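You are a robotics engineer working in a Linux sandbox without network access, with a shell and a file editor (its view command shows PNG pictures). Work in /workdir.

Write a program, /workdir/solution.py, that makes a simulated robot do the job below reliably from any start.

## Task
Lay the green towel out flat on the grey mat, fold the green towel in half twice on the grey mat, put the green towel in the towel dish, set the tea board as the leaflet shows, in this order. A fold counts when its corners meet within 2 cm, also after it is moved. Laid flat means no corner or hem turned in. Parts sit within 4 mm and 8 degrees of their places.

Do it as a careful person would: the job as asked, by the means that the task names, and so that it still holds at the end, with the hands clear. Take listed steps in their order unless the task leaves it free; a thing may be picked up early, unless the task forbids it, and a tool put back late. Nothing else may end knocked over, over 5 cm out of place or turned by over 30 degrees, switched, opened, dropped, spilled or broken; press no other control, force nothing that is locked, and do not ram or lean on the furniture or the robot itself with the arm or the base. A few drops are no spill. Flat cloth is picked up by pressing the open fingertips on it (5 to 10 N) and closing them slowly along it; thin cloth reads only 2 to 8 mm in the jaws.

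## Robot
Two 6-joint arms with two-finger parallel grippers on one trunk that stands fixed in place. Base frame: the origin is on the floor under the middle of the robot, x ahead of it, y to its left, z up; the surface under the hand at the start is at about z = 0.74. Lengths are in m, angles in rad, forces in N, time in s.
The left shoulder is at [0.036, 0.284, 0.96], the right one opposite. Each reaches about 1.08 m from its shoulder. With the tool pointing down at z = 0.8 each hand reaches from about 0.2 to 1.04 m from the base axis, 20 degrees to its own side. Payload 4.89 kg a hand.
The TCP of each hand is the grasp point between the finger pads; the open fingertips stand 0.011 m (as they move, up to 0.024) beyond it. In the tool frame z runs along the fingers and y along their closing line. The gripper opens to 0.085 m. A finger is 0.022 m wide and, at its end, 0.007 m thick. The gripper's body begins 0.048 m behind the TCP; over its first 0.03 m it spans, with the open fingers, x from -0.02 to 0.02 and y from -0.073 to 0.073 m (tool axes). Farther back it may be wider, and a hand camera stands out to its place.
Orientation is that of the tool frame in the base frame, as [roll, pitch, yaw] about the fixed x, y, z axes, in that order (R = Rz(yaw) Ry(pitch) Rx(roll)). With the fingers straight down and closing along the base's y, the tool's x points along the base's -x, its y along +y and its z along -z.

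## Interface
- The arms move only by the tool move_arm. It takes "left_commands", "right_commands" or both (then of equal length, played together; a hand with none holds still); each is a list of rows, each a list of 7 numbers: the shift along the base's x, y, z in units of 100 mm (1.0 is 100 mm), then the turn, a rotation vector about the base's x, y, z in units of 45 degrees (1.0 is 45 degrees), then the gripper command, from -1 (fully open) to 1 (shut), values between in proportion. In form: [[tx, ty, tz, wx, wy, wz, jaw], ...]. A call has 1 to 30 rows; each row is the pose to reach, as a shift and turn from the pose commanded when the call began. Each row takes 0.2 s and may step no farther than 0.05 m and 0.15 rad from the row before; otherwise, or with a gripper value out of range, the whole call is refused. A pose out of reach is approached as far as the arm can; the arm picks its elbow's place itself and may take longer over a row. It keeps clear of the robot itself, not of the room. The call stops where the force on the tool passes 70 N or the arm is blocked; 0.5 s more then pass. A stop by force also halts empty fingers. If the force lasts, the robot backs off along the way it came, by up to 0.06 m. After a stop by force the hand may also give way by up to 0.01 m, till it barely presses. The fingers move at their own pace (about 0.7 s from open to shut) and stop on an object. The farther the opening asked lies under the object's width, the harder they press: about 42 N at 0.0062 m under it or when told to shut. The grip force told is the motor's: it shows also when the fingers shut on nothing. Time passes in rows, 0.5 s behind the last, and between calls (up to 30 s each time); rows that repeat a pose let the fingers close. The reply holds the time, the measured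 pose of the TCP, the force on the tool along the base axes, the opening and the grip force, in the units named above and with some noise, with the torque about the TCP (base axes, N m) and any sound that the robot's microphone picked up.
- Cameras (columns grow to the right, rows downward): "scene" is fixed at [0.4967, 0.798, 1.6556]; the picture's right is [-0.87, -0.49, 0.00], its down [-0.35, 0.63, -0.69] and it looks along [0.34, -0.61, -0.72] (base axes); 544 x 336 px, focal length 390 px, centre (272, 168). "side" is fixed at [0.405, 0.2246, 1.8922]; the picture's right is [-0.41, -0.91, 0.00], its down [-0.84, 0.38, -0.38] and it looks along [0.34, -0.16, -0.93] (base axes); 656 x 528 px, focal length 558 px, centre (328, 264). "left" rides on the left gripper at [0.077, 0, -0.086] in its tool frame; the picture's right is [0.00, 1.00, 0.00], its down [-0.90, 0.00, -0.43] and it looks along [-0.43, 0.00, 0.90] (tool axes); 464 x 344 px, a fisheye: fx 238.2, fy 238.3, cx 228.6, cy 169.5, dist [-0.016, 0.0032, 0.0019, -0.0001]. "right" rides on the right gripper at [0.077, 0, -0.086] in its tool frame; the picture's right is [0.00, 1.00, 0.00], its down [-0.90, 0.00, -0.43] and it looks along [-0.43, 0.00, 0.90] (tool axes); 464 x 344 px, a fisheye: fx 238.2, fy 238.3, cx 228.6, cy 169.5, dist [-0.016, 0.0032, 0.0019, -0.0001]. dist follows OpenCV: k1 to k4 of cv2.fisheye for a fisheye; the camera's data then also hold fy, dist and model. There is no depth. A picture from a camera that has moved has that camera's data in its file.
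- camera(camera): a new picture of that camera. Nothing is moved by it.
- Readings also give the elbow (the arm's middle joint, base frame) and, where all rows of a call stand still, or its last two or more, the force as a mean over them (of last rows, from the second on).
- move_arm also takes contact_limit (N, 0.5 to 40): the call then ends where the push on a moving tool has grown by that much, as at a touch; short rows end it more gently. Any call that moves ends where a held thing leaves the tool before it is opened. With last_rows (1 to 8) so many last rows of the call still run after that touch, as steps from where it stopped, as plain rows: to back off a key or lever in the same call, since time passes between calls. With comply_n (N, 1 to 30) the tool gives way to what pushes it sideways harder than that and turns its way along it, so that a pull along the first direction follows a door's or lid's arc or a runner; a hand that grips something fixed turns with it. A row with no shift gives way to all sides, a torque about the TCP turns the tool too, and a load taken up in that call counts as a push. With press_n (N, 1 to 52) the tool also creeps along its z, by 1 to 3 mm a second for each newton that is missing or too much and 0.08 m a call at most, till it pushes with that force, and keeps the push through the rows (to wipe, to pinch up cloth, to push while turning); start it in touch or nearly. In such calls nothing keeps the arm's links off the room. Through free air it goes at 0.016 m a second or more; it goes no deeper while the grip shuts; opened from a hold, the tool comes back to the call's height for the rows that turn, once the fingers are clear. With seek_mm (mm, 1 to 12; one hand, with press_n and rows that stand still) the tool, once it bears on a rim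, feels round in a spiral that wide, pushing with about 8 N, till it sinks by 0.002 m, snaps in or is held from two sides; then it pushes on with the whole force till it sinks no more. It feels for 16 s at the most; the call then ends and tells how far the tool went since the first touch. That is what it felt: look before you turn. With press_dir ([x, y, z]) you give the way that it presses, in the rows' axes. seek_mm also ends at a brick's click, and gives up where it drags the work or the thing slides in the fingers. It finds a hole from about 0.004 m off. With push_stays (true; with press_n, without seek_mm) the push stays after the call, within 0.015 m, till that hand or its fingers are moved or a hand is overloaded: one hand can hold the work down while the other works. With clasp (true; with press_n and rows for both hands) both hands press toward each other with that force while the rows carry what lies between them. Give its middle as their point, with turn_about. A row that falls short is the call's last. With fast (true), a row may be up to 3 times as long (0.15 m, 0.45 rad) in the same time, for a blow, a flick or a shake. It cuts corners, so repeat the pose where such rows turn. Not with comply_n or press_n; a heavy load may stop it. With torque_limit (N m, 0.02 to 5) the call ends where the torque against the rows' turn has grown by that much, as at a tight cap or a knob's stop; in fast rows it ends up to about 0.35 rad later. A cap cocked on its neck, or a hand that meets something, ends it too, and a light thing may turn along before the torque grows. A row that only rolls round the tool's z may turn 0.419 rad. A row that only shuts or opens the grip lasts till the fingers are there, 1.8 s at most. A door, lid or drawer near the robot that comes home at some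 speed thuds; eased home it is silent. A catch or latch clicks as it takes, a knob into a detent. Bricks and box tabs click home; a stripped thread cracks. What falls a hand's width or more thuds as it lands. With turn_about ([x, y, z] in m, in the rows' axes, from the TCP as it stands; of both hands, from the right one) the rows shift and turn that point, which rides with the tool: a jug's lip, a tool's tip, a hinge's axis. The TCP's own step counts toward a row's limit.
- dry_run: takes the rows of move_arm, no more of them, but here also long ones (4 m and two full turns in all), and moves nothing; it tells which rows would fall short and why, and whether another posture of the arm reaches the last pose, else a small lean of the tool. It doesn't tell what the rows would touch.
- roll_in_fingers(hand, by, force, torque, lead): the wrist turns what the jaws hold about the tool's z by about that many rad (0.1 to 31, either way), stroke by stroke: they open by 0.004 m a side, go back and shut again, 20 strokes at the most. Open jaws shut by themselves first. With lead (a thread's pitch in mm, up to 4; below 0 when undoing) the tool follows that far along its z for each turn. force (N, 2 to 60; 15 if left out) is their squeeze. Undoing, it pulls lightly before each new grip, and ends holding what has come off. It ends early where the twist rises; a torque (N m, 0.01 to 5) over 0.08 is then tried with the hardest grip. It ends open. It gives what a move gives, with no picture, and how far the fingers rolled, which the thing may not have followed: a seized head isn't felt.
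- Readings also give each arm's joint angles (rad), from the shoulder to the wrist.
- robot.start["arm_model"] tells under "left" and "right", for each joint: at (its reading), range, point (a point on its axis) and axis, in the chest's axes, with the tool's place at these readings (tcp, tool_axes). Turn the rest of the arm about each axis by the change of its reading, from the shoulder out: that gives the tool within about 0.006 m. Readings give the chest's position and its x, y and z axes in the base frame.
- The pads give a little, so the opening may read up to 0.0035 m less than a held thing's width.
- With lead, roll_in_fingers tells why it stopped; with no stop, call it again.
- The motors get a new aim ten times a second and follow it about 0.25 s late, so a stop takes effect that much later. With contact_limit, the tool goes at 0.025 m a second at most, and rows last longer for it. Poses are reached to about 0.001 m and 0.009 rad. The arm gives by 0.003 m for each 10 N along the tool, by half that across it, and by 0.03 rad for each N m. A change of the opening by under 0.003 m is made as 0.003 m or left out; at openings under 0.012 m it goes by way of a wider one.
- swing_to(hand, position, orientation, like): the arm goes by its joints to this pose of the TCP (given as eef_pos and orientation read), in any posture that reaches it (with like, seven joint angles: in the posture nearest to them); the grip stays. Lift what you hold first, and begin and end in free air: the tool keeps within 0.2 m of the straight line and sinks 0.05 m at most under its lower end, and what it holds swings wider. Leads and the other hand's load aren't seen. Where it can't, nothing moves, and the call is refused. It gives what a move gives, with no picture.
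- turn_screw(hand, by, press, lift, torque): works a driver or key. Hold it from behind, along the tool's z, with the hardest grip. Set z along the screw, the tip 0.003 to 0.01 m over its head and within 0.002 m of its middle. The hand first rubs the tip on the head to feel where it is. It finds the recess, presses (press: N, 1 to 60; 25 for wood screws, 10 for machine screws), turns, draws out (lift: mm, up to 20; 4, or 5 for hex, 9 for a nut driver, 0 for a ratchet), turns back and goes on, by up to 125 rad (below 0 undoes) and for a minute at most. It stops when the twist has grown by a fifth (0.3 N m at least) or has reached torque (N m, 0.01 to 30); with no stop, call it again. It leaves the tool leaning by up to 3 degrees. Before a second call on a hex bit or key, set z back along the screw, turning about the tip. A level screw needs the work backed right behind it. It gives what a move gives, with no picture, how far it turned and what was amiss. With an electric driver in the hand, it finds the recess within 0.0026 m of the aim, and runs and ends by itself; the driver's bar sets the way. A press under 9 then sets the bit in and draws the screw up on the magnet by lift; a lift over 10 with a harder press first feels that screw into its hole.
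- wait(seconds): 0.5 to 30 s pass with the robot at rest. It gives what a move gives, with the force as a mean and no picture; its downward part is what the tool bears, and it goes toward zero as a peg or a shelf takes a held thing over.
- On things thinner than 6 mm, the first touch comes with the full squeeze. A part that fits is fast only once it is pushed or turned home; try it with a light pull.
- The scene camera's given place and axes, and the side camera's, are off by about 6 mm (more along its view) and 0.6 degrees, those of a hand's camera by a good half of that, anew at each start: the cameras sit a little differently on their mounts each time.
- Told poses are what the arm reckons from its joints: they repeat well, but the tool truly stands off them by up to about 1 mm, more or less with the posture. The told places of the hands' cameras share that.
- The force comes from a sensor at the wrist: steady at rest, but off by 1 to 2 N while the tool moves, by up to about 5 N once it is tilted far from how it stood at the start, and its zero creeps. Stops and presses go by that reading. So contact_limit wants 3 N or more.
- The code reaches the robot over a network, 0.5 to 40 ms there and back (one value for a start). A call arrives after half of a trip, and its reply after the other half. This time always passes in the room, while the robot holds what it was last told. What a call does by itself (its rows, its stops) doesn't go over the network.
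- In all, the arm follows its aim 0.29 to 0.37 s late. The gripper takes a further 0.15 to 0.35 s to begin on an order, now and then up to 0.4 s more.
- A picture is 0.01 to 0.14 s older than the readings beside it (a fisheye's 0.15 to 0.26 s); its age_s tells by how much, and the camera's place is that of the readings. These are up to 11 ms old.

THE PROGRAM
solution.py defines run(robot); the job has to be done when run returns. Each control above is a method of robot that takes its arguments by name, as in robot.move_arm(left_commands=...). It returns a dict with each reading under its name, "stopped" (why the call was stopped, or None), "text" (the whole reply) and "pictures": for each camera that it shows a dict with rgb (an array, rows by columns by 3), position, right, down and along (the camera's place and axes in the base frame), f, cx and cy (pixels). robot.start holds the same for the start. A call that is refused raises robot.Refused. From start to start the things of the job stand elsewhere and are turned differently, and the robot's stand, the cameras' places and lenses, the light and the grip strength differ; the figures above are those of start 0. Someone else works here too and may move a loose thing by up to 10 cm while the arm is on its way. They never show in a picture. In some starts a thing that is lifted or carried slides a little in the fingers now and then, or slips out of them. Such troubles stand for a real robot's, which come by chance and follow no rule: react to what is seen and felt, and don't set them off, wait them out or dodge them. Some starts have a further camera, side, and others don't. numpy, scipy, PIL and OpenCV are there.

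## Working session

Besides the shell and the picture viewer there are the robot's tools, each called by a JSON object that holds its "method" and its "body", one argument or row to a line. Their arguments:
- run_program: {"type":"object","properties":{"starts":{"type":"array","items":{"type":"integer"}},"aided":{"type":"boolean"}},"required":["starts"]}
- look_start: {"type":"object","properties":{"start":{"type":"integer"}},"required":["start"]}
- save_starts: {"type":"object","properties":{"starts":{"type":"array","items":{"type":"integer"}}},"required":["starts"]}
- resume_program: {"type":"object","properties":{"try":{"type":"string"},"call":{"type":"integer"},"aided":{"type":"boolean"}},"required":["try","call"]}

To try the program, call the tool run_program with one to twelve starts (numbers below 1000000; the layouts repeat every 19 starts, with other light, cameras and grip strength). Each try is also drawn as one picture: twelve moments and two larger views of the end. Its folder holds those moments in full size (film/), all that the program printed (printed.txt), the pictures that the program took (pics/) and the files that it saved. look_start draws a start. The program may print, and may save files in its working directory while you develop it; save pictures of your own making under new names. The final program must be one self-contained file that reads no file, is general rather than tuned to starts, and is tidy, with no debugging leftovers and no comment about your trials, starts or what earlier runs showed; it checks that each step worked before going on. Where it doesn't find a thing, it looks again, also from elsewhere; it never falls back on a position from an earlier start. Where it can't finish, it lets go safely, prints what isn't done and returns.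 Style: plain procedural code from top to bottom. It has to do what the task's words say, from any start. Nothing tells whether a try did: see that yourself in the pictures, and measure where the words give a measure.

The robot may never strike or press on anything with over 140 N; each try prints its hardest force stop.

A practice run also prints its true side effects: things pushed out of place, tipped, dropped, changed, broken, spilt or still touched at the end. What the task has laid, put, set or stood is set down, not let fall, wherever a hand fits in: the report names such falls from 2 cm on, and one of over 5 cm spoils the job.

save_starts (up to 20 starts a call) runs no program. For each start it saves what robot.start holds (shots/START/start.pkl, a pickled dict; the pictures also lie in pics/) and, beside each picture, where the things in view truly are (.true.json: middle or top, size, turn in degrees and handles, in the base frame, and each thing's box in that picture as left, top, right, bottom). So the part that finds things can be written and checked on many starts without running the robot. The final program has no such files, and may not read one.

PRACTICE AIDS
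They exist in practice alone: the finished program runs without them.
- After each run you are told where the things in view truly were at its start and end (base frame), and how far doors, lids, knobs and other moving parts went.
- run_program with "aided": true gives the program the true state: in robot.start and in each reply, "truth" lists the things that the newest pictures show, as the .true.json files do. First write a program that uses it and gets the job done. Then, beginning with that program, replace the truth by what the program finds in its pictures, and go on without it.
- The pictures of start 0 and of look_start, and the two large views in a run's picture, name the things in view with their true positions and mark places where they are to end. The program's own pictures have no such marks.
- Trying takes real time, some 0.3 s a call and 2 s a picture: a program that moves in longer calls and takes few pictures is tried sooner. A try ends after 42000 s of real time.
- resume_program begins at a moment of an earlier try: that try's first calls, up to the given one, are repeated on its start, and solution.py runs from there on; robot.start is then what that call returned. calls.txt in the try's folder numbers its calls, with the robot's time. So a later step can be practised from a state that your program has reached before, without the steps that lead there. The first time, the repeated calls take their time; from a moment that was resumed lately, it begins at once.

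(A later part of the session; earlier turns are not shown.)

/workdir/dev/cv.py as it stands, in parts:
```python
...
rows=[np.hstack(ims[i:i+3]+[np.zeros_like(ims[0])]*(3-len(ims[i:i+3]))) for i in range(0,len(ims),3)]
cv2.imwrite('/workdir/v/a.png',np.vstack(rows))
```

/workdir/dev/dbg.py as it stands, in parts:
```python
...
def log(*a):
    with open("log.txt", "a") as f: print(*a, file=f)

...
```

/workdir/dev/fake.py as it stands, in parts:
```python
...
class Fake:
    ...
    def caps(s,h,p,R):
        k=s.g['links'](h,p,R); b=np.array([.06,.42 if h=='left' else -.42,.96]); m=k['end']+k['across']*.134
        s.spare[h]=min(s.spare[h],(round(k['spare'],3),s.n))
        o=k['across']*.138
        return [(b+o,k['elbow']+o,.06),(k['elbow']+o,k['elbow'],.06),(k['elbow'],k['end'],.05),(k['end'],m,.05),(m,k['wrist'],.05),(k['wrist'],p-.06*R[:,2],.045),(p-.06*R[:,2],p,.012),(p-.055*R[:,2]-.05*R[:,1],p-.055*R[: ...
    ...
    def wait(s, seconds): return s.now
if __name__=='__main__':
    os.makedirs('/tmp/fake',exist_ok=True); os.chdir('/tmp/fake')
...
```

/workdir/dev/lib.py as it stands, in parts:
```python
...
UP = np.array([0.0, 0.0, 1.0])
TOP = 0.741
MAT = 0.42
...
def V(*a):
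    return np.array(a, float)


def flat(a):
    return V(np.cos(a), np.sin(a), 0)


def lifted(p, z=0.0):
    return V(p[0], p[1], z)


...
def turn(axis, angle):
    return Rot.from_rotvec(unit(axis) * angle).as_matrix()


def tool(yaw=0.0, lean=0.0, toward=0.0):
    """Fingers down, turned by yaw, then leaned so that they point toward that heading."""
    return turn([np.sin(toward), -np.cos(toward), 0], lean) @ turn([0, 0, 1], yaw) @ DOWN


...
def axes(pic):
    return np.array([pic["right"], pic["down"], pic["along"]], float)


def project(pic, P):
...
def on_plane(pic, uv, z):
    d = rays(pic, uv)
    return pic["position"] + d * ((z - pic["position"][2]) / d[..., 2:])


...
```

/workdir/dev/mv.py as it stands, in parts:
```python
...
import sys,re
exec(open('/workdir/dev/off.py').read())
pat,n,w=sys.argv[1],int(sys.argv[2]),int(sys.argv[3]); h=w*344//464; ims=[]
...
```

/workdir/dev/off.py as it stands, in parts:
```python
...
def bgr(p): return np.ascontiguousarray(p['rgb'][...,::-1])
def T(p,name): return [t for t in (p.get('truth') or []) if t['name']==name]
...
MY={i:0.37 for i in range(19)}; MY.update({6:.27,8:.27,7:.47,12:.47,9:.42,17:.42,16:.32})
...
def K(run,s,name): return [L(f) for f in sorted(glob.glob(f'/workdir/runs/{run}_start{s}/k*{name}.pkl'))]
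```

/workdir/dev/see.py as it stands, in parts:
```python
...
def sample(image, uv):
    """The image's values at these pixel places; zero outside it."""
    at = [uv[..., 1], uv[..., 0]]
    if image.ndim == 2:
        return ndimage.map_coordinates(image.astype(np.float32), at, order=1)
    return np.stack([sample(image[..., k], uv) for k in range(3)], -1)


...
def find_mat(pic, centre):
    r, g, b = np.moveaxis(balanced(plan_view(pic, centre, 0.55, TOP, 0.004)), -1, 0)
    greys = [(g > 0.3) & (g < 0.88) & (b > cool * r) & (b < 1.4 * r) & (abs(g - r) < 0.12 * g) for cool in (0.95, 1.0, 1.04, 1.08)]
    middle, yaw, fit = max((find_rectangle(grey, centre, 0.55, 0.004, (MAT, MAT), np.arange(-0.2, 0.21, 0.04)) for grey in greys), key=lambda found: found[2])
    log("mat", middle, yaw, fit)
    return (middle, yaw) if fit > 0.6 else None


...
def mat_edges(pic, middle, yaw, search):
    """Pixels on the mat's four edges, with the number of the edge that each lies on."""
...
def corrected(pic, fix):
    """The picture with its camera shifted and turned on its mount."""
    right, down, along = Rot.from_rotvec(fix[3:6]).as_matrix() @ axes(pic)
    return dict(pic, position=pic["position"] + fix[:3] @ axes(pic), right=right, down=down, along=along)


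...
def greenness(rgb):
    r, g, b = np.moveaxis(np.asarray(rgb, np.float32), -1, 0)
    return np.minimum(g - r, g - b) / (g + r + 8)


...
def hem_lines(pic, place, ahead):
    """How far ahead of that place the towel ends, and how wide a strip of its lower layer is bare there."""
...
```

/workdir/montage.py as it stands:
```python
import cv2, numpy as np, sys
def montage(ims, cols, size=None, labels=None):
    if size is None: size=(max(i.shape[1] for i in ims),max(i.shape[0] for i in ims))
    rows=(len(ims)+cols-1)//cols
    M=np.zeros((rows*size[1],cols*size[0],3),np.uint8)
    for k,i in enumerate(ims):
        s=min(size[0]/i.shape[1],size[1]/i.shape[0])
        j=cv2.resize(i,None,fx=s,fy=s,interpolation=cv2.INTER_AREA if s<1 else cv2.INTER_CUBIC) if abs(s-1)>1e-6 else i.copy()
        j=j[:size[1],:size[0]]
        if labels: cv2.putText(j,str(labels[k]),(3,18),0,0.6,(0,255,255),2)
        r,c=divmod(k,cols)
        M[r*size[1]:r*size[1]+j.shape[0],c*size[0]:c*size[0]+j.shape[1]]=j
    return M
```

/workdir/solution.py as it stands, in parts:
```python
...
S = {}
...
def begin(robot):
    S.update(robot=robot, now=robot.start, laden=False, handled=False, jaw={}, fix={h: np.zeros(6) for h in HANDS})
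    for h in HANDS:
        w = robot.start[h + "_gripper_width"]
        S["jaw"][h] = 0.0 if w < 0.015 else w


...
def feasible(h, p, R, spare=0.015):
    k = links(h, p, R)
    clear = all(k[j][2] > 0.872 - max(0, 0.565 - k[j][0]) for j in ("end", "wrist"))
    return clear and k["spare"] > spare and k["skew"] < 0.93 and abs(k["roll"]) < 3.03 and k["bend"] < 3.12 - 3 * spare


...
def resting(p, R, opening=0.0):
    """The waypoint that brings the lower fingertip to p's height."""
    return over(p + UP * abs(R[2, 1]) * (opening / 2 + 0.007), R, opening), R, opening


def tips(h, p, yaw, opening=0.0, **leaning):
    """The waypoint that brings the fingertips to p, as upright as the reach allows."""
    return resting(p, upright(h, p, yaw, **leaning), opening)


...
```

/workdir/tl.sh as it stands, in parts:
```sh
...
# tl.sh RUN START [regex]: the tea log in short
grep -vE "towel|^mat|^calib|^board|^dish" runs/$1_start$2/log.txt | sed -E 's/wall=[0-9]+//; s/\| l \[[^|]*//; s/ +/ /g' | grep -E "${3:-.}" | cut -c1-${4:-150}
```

```bash
cd /workdir && cat > /tmp/two.py <<'EOF'
import sys,glob,re,ast,numpy as np
for run in sys.argv[1:]:
  for d in sorted(glob.glob(f'/workdir/runs/{run}_start*')):
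    L=open(d+'/log.txt').read().split('\n'); st=None; bare=None
    for i,l in enumerate(L):
        m=re.match(r'\s+towel (\w+) open (\S+) own (\[.*\]\]) top (\S+)',l)
        b=re.match(r'\s+hem end .* bare (\S+)',l)
        if b: bare=float(b[1])
        if l.startswith('RESULT'): res=re.sub(r"[{}' ]|0\.00","",l[8:])
        if not m: continue
        o=np.array(ast.literal_eval(m[3]))
        if m[1]=='walk':
            c=o.mean(0); order=[int(np.argmax((o-c)@v)) for v in ([-1,-1,0],[1,-1,0],[-1,1,0],[1,1,0])]  # near-right (lower layer), far-right (upper), near-left (lower), far-left (upper)
        if m[1]=='staggered': q=o[order]; st='stag R %s L %s bare %.0f'%(((q[1]-q[0])[:2]*1000).round().astype(int),((q[3]-q[2])[:2]*1000).round().astype(int),bare*1000)
        if m[1] in('two','dish') and st:
            q=o[order]; q=((q-[*q.mean(0)[:2],.741])*1000).round().astype(int)
            print(d[-12:],m[1],'lowR upR lowL upL',*[str(x).replace('\n','') for x in q],'max %d'%(np.linalg.norm(o[:,None]-o,axis=-1).max()*1000),(st+' '+res) if m[1]=='two' else '', re.sub(r'0\.|\[|\]|blunt ','',L[i+1][7:35]) if L[i+1].startswith('FOLDED') else '')
EOF
python3 /tmp/two.py 068 075 | sed -E 's/ +/ /g; s/\[ /[/g; s/lowR upR lowL upL//' | grep -v "068.*dish"
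```

```text
/068_start58 two  [-1 -5 2] [3 -4 1] [-4 0 4] [0 8 6] max 13 stag R [-6 10] L [0 0] bare 21 l:43,r:29 162 161 007 0
/068_start59 two  [-2 5 3] [6 1 1] [-4 4 4] [1 -11 6] max 16 stag R [-9 0] L [-3 -7] bare 9 l:27,r:2 161 16 011 0
/068_start61 two  [0 2 1] [8 2 1] [-6 -3 5] [-2 -1 7] max 15 stag R [-5 5] L [-1 -1] bare 10 l:47,r:29 165 156 006 0
/068_start62 two  [-1 4 3] [9 3 1] [-4 -4 5] [-2 -3 8] max 15 stag R [0 7] L [-5 1] bare 11 l:36,r:33 163 159 009 0
/068_start65 two  [1 7 5] [3 -4 1] [-2 2 5] [-4 -5 6] max 13 stag R [-2 10] L [-7 2] bare 13 l:32,r:2 156 158 009 0
/068_start66 two  [0 2 1] [8 -1 1] [-5 -1 3] [-2 -1 5] max 13 stag R [-2 10] L [-10 0] bare 11 l:43,r:19 161 157 014 0
/068_start67 two  [-4 1 1] [6 3 1] [-4 1 3] [0 -6 10] max 14 stag R [-1 8] L [-2 -1] bare 9 l:41,r:19 164 156 007 0
/068_start68 two  [-8 -39 3] [21 61 2] [-31 -86 0] [20 64 7] max 158 stag R [-4 8] L [-3 -1] bare 9 l:27,r:27 179 2 046 0
/068_start74 two  [-3 5 3] [10 -4 1] [-5 2 3] [-3 -3 5] max 15 stag R [-4 7] L [-5 0] bare 10 l:38,r:26 16 16 012 7
/075_start78 two  [-2 4 2] [6 1 1] [-2 5 4] [-3 -9 7] max 14 stag R [-2 7] L [-3 -3] bare 9 l:36,r:32 163 158 010 0
/075_start78 dish  [-1 3 5] [3 6 4] [-1 1 6] [0 -12 10] max 19 156 156 006 0
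/075_start79 two  [-1 7 3] [7 -6 1] [-6 1 3] [-2 -2 9] max 14 stag R [-19 18] L [-1 -1] bare 11 l:35,r:2 162 16 009 0
/075_start79 dish  [-2 7 7] [6 3 4] [-4 -6 7] [1 -4 11] max 13 157 159 014 0
/075_start80 two  [-3 -5 1] [9 -4 1] [-4 1 1] [0 9 7] max 16 stag R [-5 12] L [-1 2] bare 10 l:36,r:19 166 162 008 0
/075_start80 dish  [-3 2 6] [9 6 4] [-4 -6 8] [0 0 14] max 18 162 158 013 0
/075_start81 two  [4 19 1] [-3 -15 2] [1 5 4] [-4 -8 6] max 34 stag R [-5 8] L [-11 -5] bare 10 l:28,r:28 157 167 012 0
/075_start81 dish  [6 17 22] [-6 -7 6] [2 -1 11] [0 -11 12] max 31 156 167 015 0
/075_start82 two  [-6 -1 1] [9 2 2] [-5 -1 4] [3 0 7] max 15 stag R [-1 4] L [-3 -2] bare 8 l:29,r:77 166 157 010 0
/075_start82 dish  [-3 0 5] [5 4 6] [-4 -3 8] [4 -2 12] max 11 16 153 006 
/075_start86 two  [-2 5 1] [9 5 1] [-5 4 2] [-2 -13 7] max 21 stag R [-3 6] L [-3 -4] bare 10 l:32,r:24 165 162 010 0
/075_start86 dish  [-2 3 4] [5 6 4] [-3 1 6] [-2 -11 10] max 19 16 155 006 0
```

```bash
cd /workdir && cat > /tmp/strips.py <<'EOF'
exec(open('/workdir/dev/off.py').read())
log=lambda *a:None
def frame_of(p):
    P,R=p['tcp']['left']
    # view = turn(UP, a+0.6) @ tool(pi,0.45,pi)
    R0=tool(np.pi,0.45,np.pi); a=Rot.from_matrix(R@R0.T).as_rotvec()[2]-0.6
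    ahead=flat(a); return lifted(P)+0.02*ahead, ahead
def strip(p,hem,ahead,wide=0.05):
    along,steps=np.arange(-wide,wide,0.0004),np.arange(0.008,-0.034,-0.0004)
    pts=lifted(hem,TOP+0.001)+steps[:,None,None]*ahead+along[:,None]*np.cross(UP,ahead)
    return sample(p['rgb'],project(p,pts))
ALL=[]
for run,ss in (('075',(76,83,78,79,80,81,82,86,88)),('068',(58,59,61,62,65,66,67,68,74))):
    for s in ss:
        ps=K(run,s,'margin'); 
        for i,p in enumerate(ps): ALL.append((run,s,i,p))
if __name__=='__main__':
    ims=[]
    for run,s,i,p in ALL:
        if s==76 and i not in (0,1,2,3,7,8) or s==83 and i not in (0,1,2,7,8,9,13,14): continue
        hem,ahead=frame_of(p); im=strip(p,hem,ahead)
        g=np.log(im.sum(-1)+1); g=g-np.median(g[30:]); v=np.clip(128+g*450,0,255).astype(np.uint8)
        v=np.dstack([v]*3).copy(); cv2.putText(v,f'{s}.{i}',(2,12),0,0.4,(0,0,255),1); ims.append(v)
    ims=ims[:45]
    while len(ims)%5: ims.append(ims[0]*0)
    print(len(ALL))
    cv2.imwrite('/workdir/v/a.png',np.vstack([np.hstack(ims[i:i+5]) for i in range(0,len(ims),5)]))
EOF
rm -f v/a.png; python3 /tmp/strips.py
```

```text
82
```

View /workdir/v/a.png

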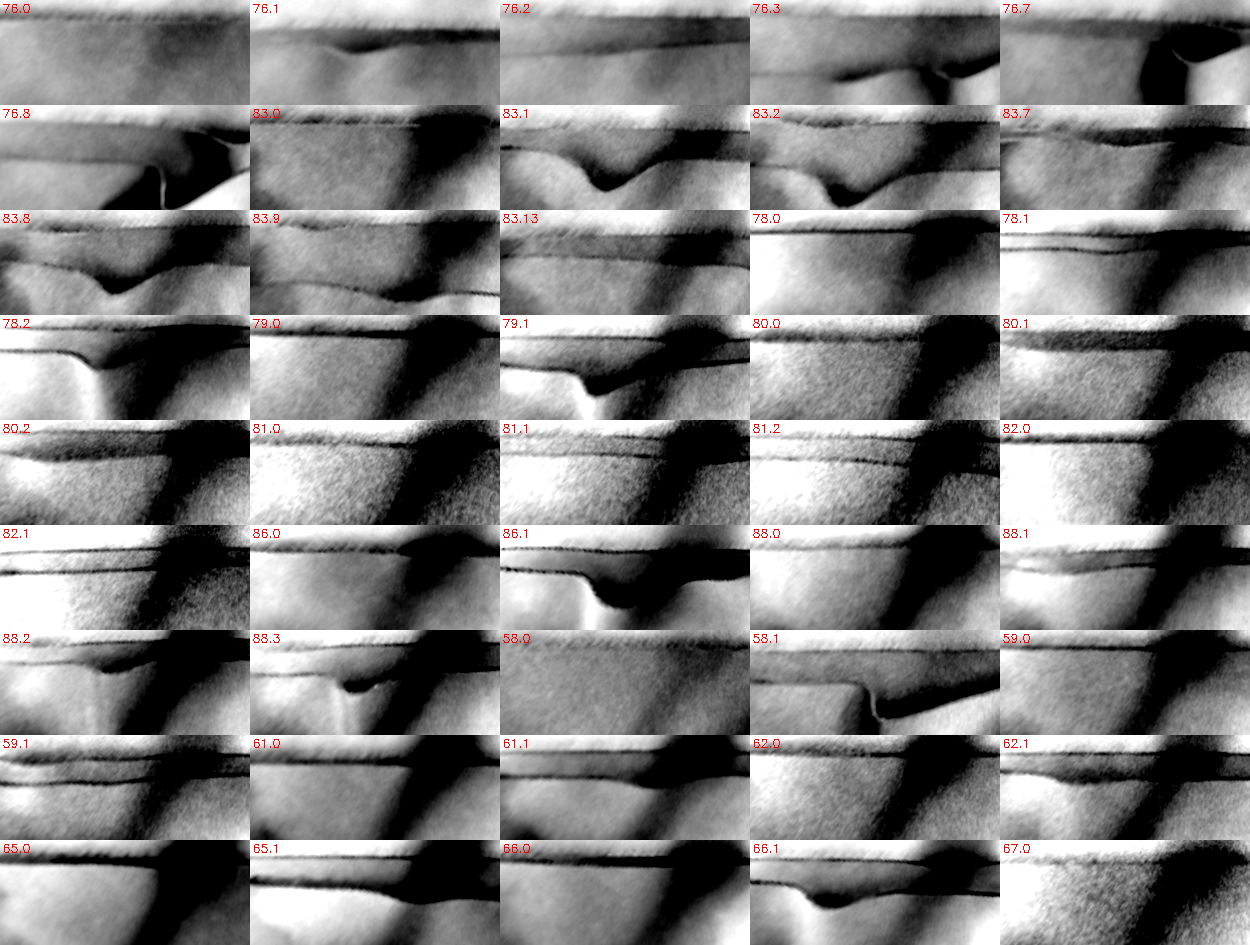

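```bash
cd /workdir && cat > /tmp/dp.py <<'EOF'
__name__='x'
exec(open('/tmp/strips.py').read())
def hem2(pic, place, ahead):
    along, steps = np.linspace(-0.04, 0.04, 81), np.arange(-0.03, 0.012, 0.0003)
    def profile(offset, slope):
        points = lifted(place, TOP + 0.001) + along[:, None, None] * np.cross(UP, ahead) + (offset + steps + slope * along[:, None])[..., None] * ahead
        return sample(pic["rgb"], project(pic, points)) + 1
    end=0.006
    for _ in range(2):
        _, end, slope = max((drop.max(), steps[drop.argmax()] + end, slope) for slope in np.arange(-0.12, 0.125, 0.01)
                            for drop in [-ndimage.gaussian_filter1d(greenness(profile(end, slope)).mean(0), 3, order=1)])
    light = np.log(profile(end, slope).sum(-1))
    fine = ndimage.gaussian_filter(light, (1.5, 2.2))
    edge = np.roll(fine, 5, 1) - fine
    edge = (edge - ndimage.median_filter(edge, (1, 21)))[:, (steps > -0.026) & (steps < -0.004)]
    noise = np.median(abs(edge)) + 0.001
    edge = np.minimum(edge / noise, 8)
    n=edge.shape[1]
    bend = 0.6 * (np.arange(n)[:, None] - np.arange(n)) ** 2
    total, back = edge[0], []
    for column in edge[1:]:
        back.append((total - bend).argmax(1))
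        total = column + (total - bend).max(1)
    path = [total.argmax()]
    for came in back[::-1]:
        path.append(came[path[-1]])
    off = -steps[(steps > -0.026) & (steps < -0.004)][path][::-1]
    return end, off, total.max() / len(edge), noise, slope
ims=[];out=[]
for run,s,i,p in ALL:
    hem,ahead=frame_of(p); end,off,sc,noise,slope=hem2(p,hem,ahead); old=hem_lines(p,hem,ahead)[1]
    out.append('%d.%d %.1f b%.0f(%.0f)'%(s,i,sc,np.percentile(off,40)*1000,old*1000))
    if s==76 and i not in (0,1,2,3,7,8) or s==83 and i not in (0,1,2,7,8,9,13,14): continue
    g=np.log(strip(p,hem,ahead).sum(-1)+1); g=g-cv2.GaussianBlur(g,(0,0),12); v=np.dstack([np.clip(128+g*900,0,255).astype(np.uint8)]*3).copy()
    for a,o in list(zip(np.linspace(-.04,.04,81),off))[::3]: cv2.circle(v,(int((a+.05)/.0004),int((0.008-(end+slope*a-o))/.0004)),1,(0,255,0),-1)
    cv2.putText(v,f'{s}.{i} {sc:.1f}',(2,100),0,0.45,(0,0,255),1); ims.append(v)
print(' | '.join(out))
ims=ims[:50]
while len(ims)%5: ims.append(ims[0]*0)
cv2.imwrite('/workdir/v/a.png',np.vstack([np.hstack(ims[i:i+5]) for i in range(0,len(ims),5)]))
EOF
rm -f v/a.png; python3 /tmp/dp.py
```

```text
76.0 1.5 b13(0) | 76.1 7.0 b6(0) | 76.2 7.7 b13(0) | 76.3 5.8 b22(0) | 76.4 1.7 b13(0) | 76.5 1.3 b7(0) | 76.6 1.4 b10(0) | 76.7 6.1 b7(0) | 76.8 5.4 b14(0) | 76.9 5.2 b23(0) | 76.10 1.3 b17(0) | 76.11 1.3 b7(0) | 76.12 1.2 b21(0) | 76.13 7.6 b8(0) | 76.14 7.1 b15(0) | 76.15 5.3 b20(0) | 76.16 1.8 b14(0) | 76.17 1.3 b4(0) | 76.18 1.2 b9(0) | 76.19 7.5 b4(0) | 76.20 7.7 b11(0) | 76.21 5.9 b19(0) | 76.22 2.6 b22(0) | 76.23 1.5 b8(0) | 76.24 1.3 b9(0) | 76.25 7.5 b5(0) | 76.26 7.6 b13(0) | 76.27 6.6 b22(0) | 76.28 1.6 b5(0) | 76.29 1.5 b11(0) | 83.0 1.9 b11(0) | 83.1 6.3 b11(0) | 83.2 5.9 b20(0) | 83.3 2.0 b18(0) | 83.4 2.0 b19(0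) | 83.5 1.2 b19(0) | 83.6 1.9 b7(0) | 83.7 5.6 b4(0) | 83.8 7.0 b15(0) | 83.9 2.9 b20(0) | 83.10 1.9 b16(0) | 83.11 1.9 b19(0) | 83.12 1.9 b5(0) | 83.13 7.9 b9(9) | 78.0 1.9 b12(0) | 78.1 8.0 b7(6) | 78.2 7.7 b10(9) | 79.0 1.4 b16(3) | 79.1 6.9 b14(11) | 80.0 1.6 b18(0) | 80.1 8.0 b7(6) | 80.2 8.0 b9(10) | 81.0 1.6 b10(3) | 81.1 7.6 b8(7) | 81.2 7.7 b10(10) | 82.0 2.0 b16(0) | 82.1 8.0 b8(8) | 86.0 2.0 b5(0) | 86.1 7.0 b12(10) | 88.0 1.6 b19(0) | 88.1 8.0 b6(6) | 88.2 7.9 b8(7) | 88.3 7.3 b12(10) | 58.0 1.6 b5(0) | 58.1 6.3 b15(21) | 59.0 1.7 b11(0) | 59.1 8.0 b10(9) | 61.0 1.6 b16(3) | 61.1 7.9 b12(10) | 62.0 1.7 b19(3) | 62.1 7.9 b11(10) | 65.0 1.8 b8(4) | 65.1 7.9 b14(13) | 66.0 5.3 b4(3) | 66.1 7.6 b13(11) | 67.0 2.1 b11(0) | 67.1 6.1 b6(6) | 67.2 7.2 b10(10) | 68.0 1.6 b13(3) | 68.1 8.0 b10(9) | 74.0 1.7 b15(3) | 74.1 8.0 b11(10)
```

View /workdir/v/a.png

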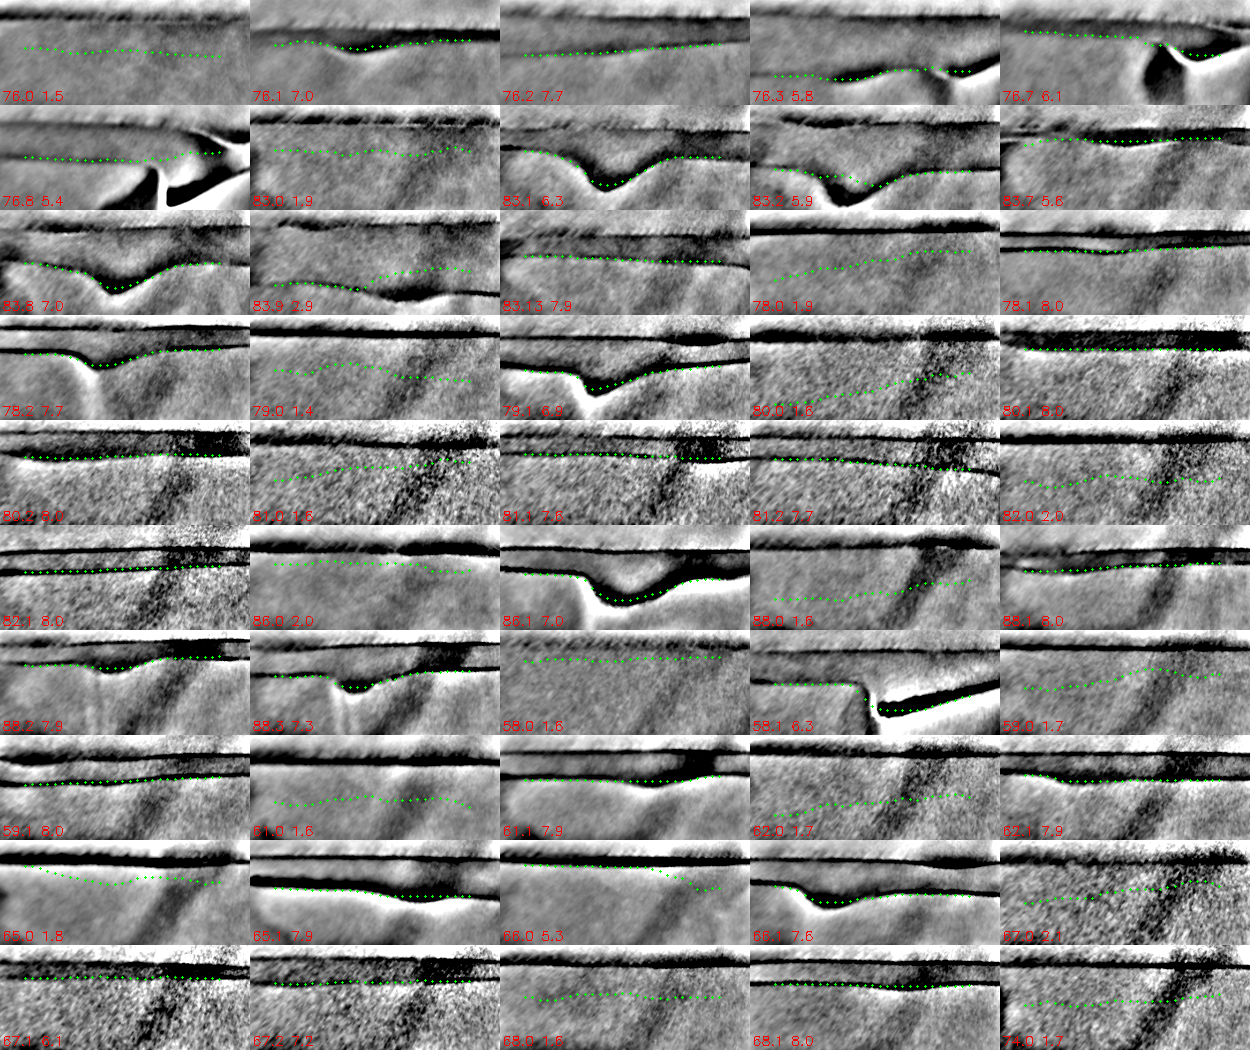

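```bash
cd /workdir && for s in 80 81; do echo == $s; sed -n '/^STEP 3/,$p' runs/075_start$s/log.txt | grep -vE "towel|^board|^trouble|spout w" | sed -E 's/wall=[0-9]+//; s/\| l \[[^|]*//; s/ +/ /g; s/0\.([0-9])/.\1/g' | awk '/STEP 5/{f=1} '$([ $s = 80 ] && echo f || echo 1) | cut -c1-130 | head -$([ $s = 80 ] && echo 14 || echo 34); done
rm -f v/a.png; cat > /tmp/m1.py <<'EOF'
exec(open('/workdir/dev/off.py').read())
ims=[bgr(K('075',80,'tea')[-1]),bgr(K('075',80,'close_small_ring')[-1]),bgr(K('075',80,'close_small_ring')[1])]
ims+=[bgr(K('075',81,'close_small_ring')[0]),bgr(K('075',81,'close_cup')[1]),bgr(K('075',81,'tea')[-1])]
cv2.imwrite('/workdir/v/a.png',np.vstack([np.hstack(ims[i:i+3]) for i in range(0,len(ims),3)]))
EOF
python3 /tmp/m1.py
```

```text
== 80
STEP 5
 found small ring [.6132 .1556 .756 ] 1.00
 found cup [ .6206 -.2927 .74 ] 1.00
 found cup [.6763 .1705 .74 ] 1.00
 found cup [.7423 .172 .74 ] 1.00
 grip cup yaw 4.94 -> 5.72 lean .6 room .0120 .0081
TROUBLE the small ring is not where it should be
 found small ring [.6132 .156 .756 ] 1.00
 found cup [ .6205 -.2928 .74 ] 1.00
 found cup [.676 .1708 .74 ] 1.00
 found cup [.7421 .1724 .74 ] 1.00
 grip cup yaw 4.94 -> 5.72 lean .6 room .0120 .0081
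TROUBLE the small ring is not where it should be
 found small ring [.6132 .156 .756 ] 1.00
== 81
STEP 3
 found small ring [ .6419 -.036 .756 ] 1.00
 found small ring [.6333 .0244 .756 ] 1.00
 found small ring [.6238 .0853 .756 ] .99
 found cup [ .6489 -.268 .74 ] 1.00
 found cup [ .6219 -.1853 .74 ] 1.00
 found cup [ .6498 -.1185 .74 ] 1.00
 grip cup yaw 5.07 -> 5.07 lean .0 room .0120 .0113
 found small ring [.6248 .0872 .756 ] 1.00
 true small ring error [-2. 2.4] foot .74 tilt 0 yaw -82.0 
 found cup [ .6497 -.1185 .74 ] 1.00
 true cup error [-1.3 .7] foot .74 tilt 0 yaw -86.0 
 found cup [ .6499 -.118 .74 ] 1.00
gripped t=554.5 | r [.6489, -.118, .7735] F[-.2, .4, -.4] w=.044
carried t=558.8 | r [.625, .0878, .8021] F[.1, .0, -1.0] w=.044
 lowered high .0002 force [ .4 -.2 1.4] torque [.024 .058 .02 ] w .044 17.7
 found cup [.6215 .0867 .756 ] 1.00
 true cup error [-1. 1.] foot .756 tilt 0 yaw -85.0 
 SITS cup [-2.9 -1.1] turned .0
TROUBLE the cup does not sit in its place
 found small ring [ .642 -.0364 .756 ] 1.00
 found small ring [.6328 .0246 .756 ] 1.00
 found cup [ .6493 -.2681 .74 ] 1.00
 found cup [ .622 -.1857 .74 ] 1.00
 found cup [.6182 .095 .74 ] 1.00
 found cup [ .6504 -.2603 .756 ] 1.00
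 found cup [ .6248 -.1819 .756 ] 1.00
 found cup [.6209 .0857 .756 ] 1.00
 grip cup yaw 6.63 -> 6.63 lean .0 room .0113 .0113
TROUBLE the small ring is not where it should be
 found small ring [ .6416 -.0364 .756 ] 1.00
 found small ring [.6326 .0246 .756 ] 1.00
 found cup [ .6489 -.268 .74 ] 1.00
 found cup [ .6218 -.1857 .74 ] 1.00
```

View /workdir/v/a.png

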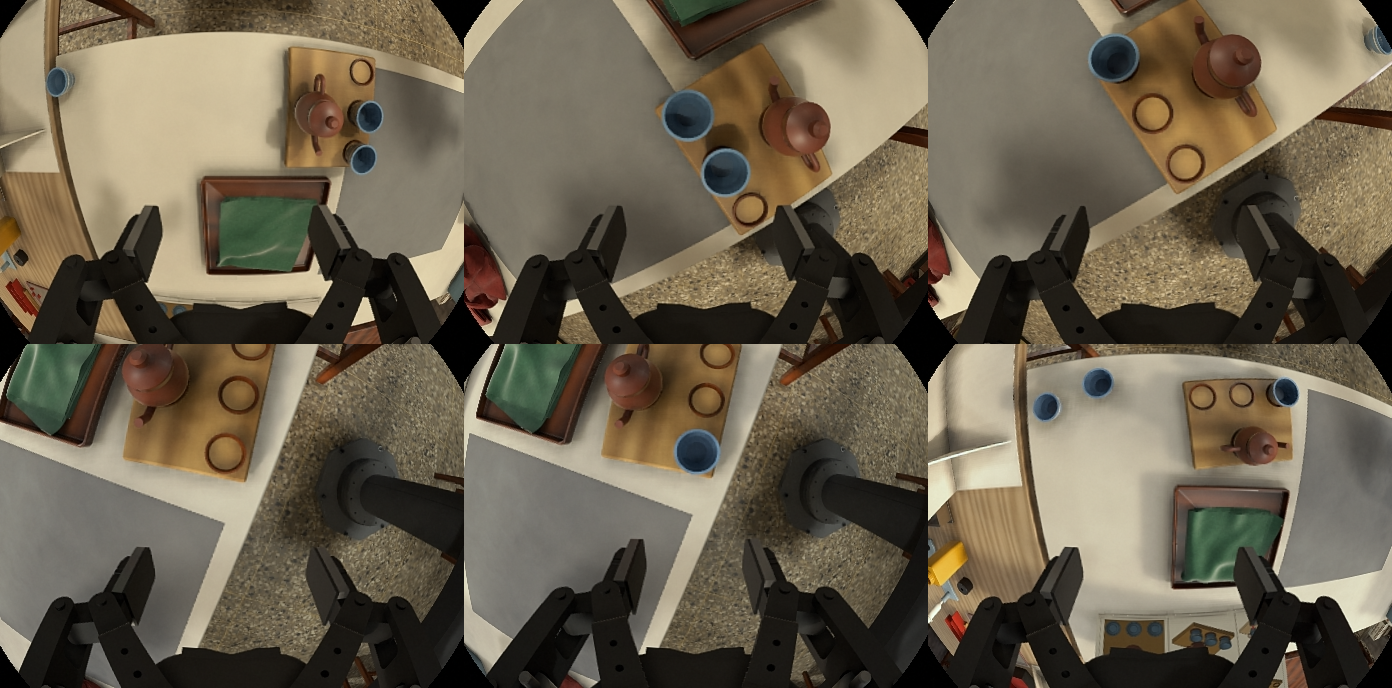

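```bash
cd /workdir && for s in 78 79 80 81 82 86; do echo == $s; grep -E "true |SITS|grip " runs/075_start$s/log.txt | sed -E 's/ +/ /g; s/0\.([0-9])/.\1/g; s/foot.*//; s/true //; s/error //; s/room.*//; s/turned.*//; s/tea//; s/ \]/]/g; s/\[ /[/g' | head -$([ $s = 81 ] && echo 22 || echo 32) | tr -d '\n' | sed 's/ grip/\n   grip/g'; echo; done
```

```text
== 78
 pot [.1 .1]  pot [-.7 .9] 
   grip pot yaw 4.68 -> 4.60 lean .0  big ring [-.8 -.6]  pot [-.6 .4]  pot [-1. -.2]  SITS pot [-.1 -.5] 
   grip strainer yaw 4.81 -> 4.81 lean .4  pot [-.9 -.3]  strainer [-.4 -.5]  strainer [-.8 -.9]  SITS strainer [-.8 .4] 
   grip lid yaw 5.20 -> 5.20 lean .5  strainer [-.6 -.7]  lid [-.6 -.6]  lid [-1.5 .1]  SITS lid [-1.9 -.1] 
   grip cup yaw 4.81 -> 4.81 lean .0  small ring [-2.4 -.3]  cup [-.8 -.9]  cup [-.7 -1.]  SITS cup [-.5 .1] 
   grip cup yaw 5.20 -> 5.20 lean .2  small ring [-2.4 -1.3]  cup [-.5 -.4]  cup [-.7 -.3]  SITS cup [.1 -1.1] 
   grip cup yaw 5.07 -> 5.07 lean .6  small ring [-1.8 -2.]  cup [-.4 -.3]  cup [-.2 -.6]  SITS cup [-1.4 .3] 
== 79
 pot [.8 2.3]  pot [.5 2.] 
   grip pot yaw 4.55 -> 4.83 lean .0  big ring [1.3 1.4]  pot [.6 2.]  pot [.4 1.8]  SITS pot [.7 -1.1] 
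   grip strainer yaw 5.20 -> 5.20 lean .5  pot [.3 2.]  strainer [.5 .8]  strainer [.3 .4]  SITS strainer [-0. 1.4] 
   grip lid yaw 5.20 -> 5.20 lean .5  strainer [.5 .9]  lid [1.5 .3]  lid [.6 2.4]  SITS lid [.1 1.5] 
   grip cup yaw 4.94 -> 4.94 lean .0  small ring [.2 2.5]  cup [.7 .8]  cup [1.1 1.1]  SITS cup [1.1 .7] 
   grip cup yaw 5.46 -> 5.46 lean .1  small ring [-.1 1.6]  cup [.5 .7]  cup [.7 1.4]  SITS cup [1.7 .6] 
   grip cup yaw 5.07 -> 5.33 lean .5  small ring [-0. .6]  cup [.8 1.2]  cup [.8 .7]  SITS cup [1.4 -.2] 
== 80
 pot [.9 .3]  pot [.2 .6] 
   grip pot yaw 4.81 -> 3.23 lean .0  big ring [.7 -1.1]  pot [.6 .6]  pot [1.3 -.1]  SITS pot [1. -1.4] 
   grip strainer yaw 5.20 -> 5.20 lean .5  pot [1.1 .4]  strainer [.9 .3]  strainer [.9 -.1]  SITS strainer [-.2 .5] 
   grip lid yaw 5.07 -> 5.07 lean .5  strainer [1.1 -.1]  lid [1.3 -.3]  lid [.5 2.2]  SITS lid [1.4 1.3] 
   grip cup yaw 6.37 -> 6.37 lean .0  small ring [1.3 .9]  cup [.8 .2]  cup [.7 -.3]  SITS cup [.1 -.3] 
   grip cup yaw 5.46 -> 5.72 lean .2  small ring [.5 .6]  cup [1.2 .1]  cup [.1 -.4]  SITS cup [-.7 -0.] 
   grip cup yaw 4.94 -> 5.72 lean .6 
   grip cup yaw 4.94 -> 5.72 lean .6 
   grip cup yaw 4.94 -> 5.72 lean .6 
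   grip cup yaw 4.94 -> 5.72 lean .6 
   grip cup yaw 4.94 -> 5.72 lean .6 
== 81
 pot [-.4 .2]  pot [-1. .8] 
   grip pot yaw 1.69 -> 4.88 lean .0  big ring [-.5 1.5]  pot [-.7 .1]  pot [-.7 1.9]  SITS pot [-.4 1.5] 
   grip strainer yaw 5.07 -> 5.07 lean .6  pot [-.5 1.8]  strainer [-1.3 .9]  strainer [-.7 1.1]  SITS strainer [-1.2 .3] 
   grip lid yaw 5.07 -> 5.07 lean .3  strainer [-.8 1.4]  lid [-1.3 .9]  lid [-2.3 2.1]  SITS lid [-1.5 .7] 
   grip cup yaw 5.07 -> 5.07 lean .0  small ring [-2. 2.4]  cup [-1.3 .7]  cup [-1. 1.]  SITS cup [-2.9 -1.1] 
== 82
 pot [.6 -1.5]  pot [-.1 .2] 
   grip pot yaw 5.85 -> 4.46 lean .0  big ring [1.3 -1.]  pot [.4 -.5]  pot [1.8 -.3]  SITS pot [1.5 .5] 
   grip strainer yaw 5.20 -> 5.20 lean .5  pot [2. 0.]  strainer [1.1 -.9]  strainer [1.3 -.4]  SITS strainer [.3 1.6] 
   grip lid yaw 4.81 -> 4.81 lean .3  strainer [1.4 -.7]  lid [1.2 -.5]  lid [1.2 .6]  SITS lid [.9 1.3] 
   grip cup yaw 6.11 -> 6.11 lean .0  small ring [.6 .8]  cup [1.1 -.4]  cup [1.1 -.8]  SITS cup [.1 .5] 
   grip cup yaw 5.20 -> 5.20 lean .3  small ring [-.1 -.1]  cup [1.2 -.7]  cup [1.6 -.5]  SITS cup [1.1 .4] 
   grip cup yaw 4.81 -> 4.94 lean .5  small ring [-.5 -1.]  cup [1.5 -1.1]  cup [1.2 -.7]  SITS cup [.9 -.4] 
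== 86
 pot [2.2 .1]  pot [1.8 .5] 
   grip pot yaw 4.81 -> 4.63 lean .0  big ring [2.3 -.3]  pot [1.6 .3]  pot [1.7 1.]  SITS pot [1. .7] 
   grip strainer yaw 4.03 -> 4.68 lean .6  pot [2. 1.3]  strainer [1.8 .4]  strainer [1.3 -.1]  SITS strainer [1.3 -1.3] 
   grip lid yaw 4.94 -> 4.94 lean .4  strainer [1.4 .2]  lid [1.8 -.4]  lid [-.1 -.1]  SITS lid [-.4 .7] 
   grip cup yaw 6.24 -> 6.24 lean .0  small ring [1.2 1.2]  cup [1.5 -.5]  cup [1.4 .4]  SITS cup [-.1 -.4] 
   grip cup yaw 5.33 -> 5.33 lean .2  small ring [.7 .5]  cup [1.2 -.1]  cup [1.7 .2]  SITS cup [.9 .8] 
   grip cup yaw 5.20 -> 5.20 lean .5  small ring [.3 -.6]  cup [1.1 -.3]  cup [1.7 -.1]  SITS cup [1.6 1.5] 
```

```bash
cd /workdir && cat > /tmp/cal.py <<'EOF'
exec(open('/workdir/dev/off.py').read())
log=lambda *a:None
def raw(p):
    if np.any(p['fix']):
        f=p['fix']; A=Rot.from_rotvec(f[3:6]).as_matrix().T@axes(p)
        return dict(p,position=p['position']-f[:3]@A,right=A[0],down=A[1],along=A[2])
    return p
def calibrate2(pics, middle, yaw, trust=0.05):
    x = np.r_[np.zeros(6), middle[:2], yaw, MAT / 2]
    start, leeway = x.copy(), np.r_[[0.003] * 3, [0.006] * 3, trust, trust, 2 * trust, 0.001]
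    for search in (0.022, 0.012):
        edges = [mat_edges(corrected(pic, x), x[6:8], x[8], search) for pic in pics]
        def errors(x):
            out = []
            for pic, e in zip(pics, edges):
                points = on_plane(corrected(pic, x), e[:, :2], TOP)
                normal = np.stack([np.cos(x[8] + e[:, 2] * np.pi / 2), np.sin(x[8] + e[:, 2] * np.pi / 2)], 1)
                far = np.linalg.norm(points - pic["position"], axis=1)
                out.append(np.arcsinh(2*(((points[:, :2] - x[6:8]) * normal).sum(1) - x[9]) / (0.002 * far))/W)
            return np.concatenate(out + [(x - start) / leeway])
        r = optimize.least_squares(errors, x, x_scale=0.003); x=r.x
    sd=np.sqrt(np.diag(np.linalg.inv(r.jac.T@r.jac)))
    return x,sd
W=float(sys.argv[1])
res=[]
for run,ss in (('075',(76,77,78,79,80,81,82,83,85,86,88,92)),('068',(58,59,61,62,65,66,67,68,74))):
    for s in ss:
        ps=[raw(p) for p in K(run,s,'left_cal')]; my=MY[s%19]
        m,y=find_mat(ps[0],V(.8,.35)); x,sd=calibrate2(ps,m,y)
        res.append([x[6]-.81,x[7]-my,x[8]]); print(s,(x[:6]*1000).round(1),(V(*res[-1])*1000).round(1),end='\n' if s in(92,79) else '\r')
print(); print((np.array(res)*1000).round(0)[:,2],'rms',np.sqrt(np.mean(np.square(res),0))*1000,'sd',(sd*1000).round(1))
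EOF
python3 /tmp/cal.py 2 | tr '\r' '\n' | tail -24; python3 /tmp/cal.py 6 | tail -2
```

```text
76 [ 1.2  1.7 -5.8 -1.3  4.7 -4.8] [ 0.1  0.8 -4.5]
77 [ 1.7  1.7  3.8  1.1  2.4 -5.1] [  0.6  -0.6 -11.9]
78 [ 0.3  2.3 -3.1 -3.  -0.2  0.3] [ 0.9  1.3 -1.1]
79 [ 1.   0.3  3.9  2.5 -1.7 -4.9] [-1.2 -0.1 -7.5]
80 [-0.8  6.3  4.6 -2.9  1.7 -0.1] [-0.8  0.8 -1. ]
81 [ 4.3  0.6  4.3  3.4 -3.  -1.1] [ 1.4 -0.5  1.4]
82 [0.9 1.5 8.2 8.9 1.1 1.1] [-1.   0.  -4.1]
83 [-1.8  1.3 -1.7 -0.1 -3.2  0.8] [ 0.7  0.5 -3.8]
85 [ 1.   3.  -7.   2.   1.3  2.8] [0.3 0.3 7.1]
86 [ 0.6  4.9 -8.   0.4  0.1 -1.6] [ 0.4 -0.6 -5. ]
88 [ 4.5 -0.2 -2.1 -2.2  0.8 -6. ] [ 0.3  0.2 -2.5]
92 [  3.2   0.4   2.1   3.3   9.2 -27.1] [ -1.   -1.2 -28.3]
58 [ 0.2  1.5 -3.6  6.5 -1.3 -4.2] [ 0.  -0.9 -3.2]
59 [-1.4 -0.5 -2.5 -4.4  2.4 -5.6] [-0. -1. -8.]
61 [ 0.5 -1.6 -5.9  5.4 10.5 -7.6] [ 0.9 -2.3 -5.8]
62 [ 1.5  1.5  4.7  6.7 11.5 -5.8] [  0.3  -1.7 -12.7]
65 [ 0.4 -2.8 -5.1  0.  -1.8 -5.6] [ 0.2  0.9 -5.4]
66 [ 1.  -1.1  2.5  7.2 -3.4 -1.7] [ 0.2 -0.8 -3.5]
67 [ 2.9  3.4 -2.1  1.1 -3.4  3.2] [-0.4  0.2 -1.9]
68 [-1.9 -4.6  3.   1.9  1.8 -5. ] [ 0.7 -1.1 -3.1]
74 [-2.7  3.9  3.5  1.9  0.4 -4.6] [ 1.6 -0.7 -4. ]

[ -5. -12.  -1.  -8.  -1.   1.  -4.  -4.   7.  -5.  -3. -28.  -3.  -8.
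  -6. -13.  -5.  -3.  -2.  -3.  -4.] rms [0.76629961 0.94925655 8.38573821] sd [0.5 0.4 0.5 0.8 1.3 1.9 0.1 0.1 2.3 0.3]
[ 1. -7. -1. -5. -0.  2. -3. -5.  7. -4.  2. -3. -3. -4.  3. -5. -4. -4.
 -3.  0. -3.] rms [0.7682626  0.9254598  3.80112072] sd [1.2 1.  1.1 2.1 2.8 4.2 0.3 0.3 4.9 0.6]
```

```bash
cd /workdir && cat > /tmp/g2.py <<'EOF'
import os; os.makedirs('/tmp/fake',exist_ok=True); os.chdir('/tmp/fake')
import sys; sys.path.insert(0,'/workdir/dev')
from fake import Fake, segd
g={}; exec(open('/workdir/solution.py').read(),g); globals().update(g)
r=Fake(7,g); begin(r)
def segd(a,b,c,d):
    t=np.linspace(0,1,25)[:,None]; return np.linalg.norm((a+(b-a)*t)[:,None]-(c+(d-c)*t)[None],axis=-1).min()
def gap(l,rr):
    A,B=r.caps('left',*l[:2]),r.caps('right',*rr[:2])
    return sorted((round(float(segd(a[0],a[1],b[0],b[1])-a[2]-b[2]),3),i,j) for i,a in enumerate(A) for j,b in enumerate(B))[:2]
def path(my,lane,edge,way,a0=0.0):
    S['mat']=V(.81,my,0); middle=V(.70,lane,0); half=.073; goal=V(.68,edge+.012+half,0)
    P=[(middle,0.03,a0)]+[(middle+(goal-middle)*s,z,a0*(1-t)+np.pi/2*t) for s,z,t in way]+[(V(.52,goal[1],0),.17,np.pi/2),(V(.51,goal[1],0),.1,np.pi/2)]
    out=[]
    for (p,z,y),(q,w,u) in zip(P,P[1:]):
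        best=(9,)
        for t in (0.5,1):
            pp,zz,yaw=p+(q-p)*t,z+(w-z)*t,y+(u-y)*t
            l=resting(lifted(pp,TOP+zz)+half*flat(yaw),tool(yaw,-.5,yaw)); rr=tips('right',lifted(pp,TOP+zz)-half*flat(yaw),yaw)
            best=min(best,gap(l,rr)[0])
        out.append('%d(%d,%d)'%(best[0]*1000,*best[1:])+('' if feasible('left',*l[:2],0) and feasible('right',*rr[:2],0) else '!')+' l%.2f'%np.arccos(-rr[1][2,2]))
    print(my,' '.join(out))
if __name__=='__main__':
    old=((0.1, 0.075, 0), (0.5, 0.125, 0.1), (0.9, 0.175, 0.3), (1, 0.175, 0.5), (1, 0.175, 0.75), (1, 0.175, 1))
    for my,lane,edge in ((.27,.24,.075),(.37,.34,.175),(.37,.38,.231),(.42,.39,.225),(.47,.43,.275)): path(my,lane,edge,old)
    for name,new in dict(a=((0.2, 0.07, 0.05), (0.7, 0.115, 0.25), (1, 0.155, 0.5), (1, 0.175, 0.75), (1, 0.175, 1)),
      b=((0.3, 0.07, 0.0), (1, 0.115, 0.15), (1, 0.15, 0.4), (1, 0.175, 0.7), (1, 0.175, 1))).items():
        print(name)
        for my,lane,edge in ((.37,.34,.175),(.42,.39,.225),(.47,.43,.275)): path(my,lane,edge,new)
EOF
python3 /tmp/g2.py
```

```text
0.27 54(8,5) l0.00 54(8,5) l0.00 54(8,5) l0.00 54(8,5) l0.00 54(8,5) l0.00 54(8,5) lnan 54(8,5) lnan 54(8,5) lnan
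0.37 44(2,4) l0.30 56(2,4) l0.08 54(8,5) l0.00 54(8,5) l0.00 54(8,5) l0.00 54(8,5) lnan 54(8,5) lnan 54(8,5) lnan
0.37 53(0,3) l0.58 45(0,3) l0.30 62(8,5) l0.14 55(8,5) l0.06 55(8,5) l0.08 59(8,5) l0.18 54(8,5) lnan 54(8,5) lnan
0.42 56(0,4) l0.63 44(0,4) l0.30 59(8,5) l0.12 55(8,5) l0.04 55(8,5) l0.06 56(8,5) l0.16 54(8,5) lnan 54(8,5) lnan
0.47 65(0,4) l0.81 34(0,4) l0.54 49(0,4) l0.28 69(8,5) l0.20 69(8,5) l0.22 75(8,5) l0.34 54(8,5) lnan 54(8,5) lnan
a
0.37 56(2,4) l0.20 54(8,5) l0.00 54(8,5) l0.00 54(8,5) l0.00 54(8,5) lnan 54(8,5) lnan 54(8,5) lnan
0.42 58(0,4) l0.48 62(8,5) l0.14 54(8,5) l0.00 54(8,5) l0.06 56(8,5) l0.16 54(8,5) lnan 54(8,5) lnan
0.47 63(0,4) l0.71 58(0,4) l0.30 66(8,5) l0.18 69(8,5) l0.22 75(8,5) l0.34 54(8,5) lnan 54(8,5) lnan
b
0.37 46(2,4) l0.20 54(8,5) l0.00 54(8,5) l0.00 54(8,5) l0.00 54(8,5) lnan 54(8,5) lnan 54(8,5) lnan
0.42 55(0,3) l0.50 55(8,5) l0.06 54(8,5) l0.02 54(8,5) l0.06 56(8,5) l0.16 54(8,5) lnan 54(8,5) lnan
0.47 68(0,4) l0.74 52(0,4) l0.26 69(8,5) l0.20 69(8,5) l0.22 73(8,5) l0.34 54(8,5) lnan 54(8,5) lnan/tmp/g2.py:21: RuntimeWarning: invalid value encountered in arccos
  out.append('%d(%d,%d)'%(best[0]*1000,*best[1:])+('' if feasible('left',*l[:2],0) and feasible('right',*rr[:2],0) else '!')+' l%.2f'%np.arccos(-rr[1][2,2]))
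```

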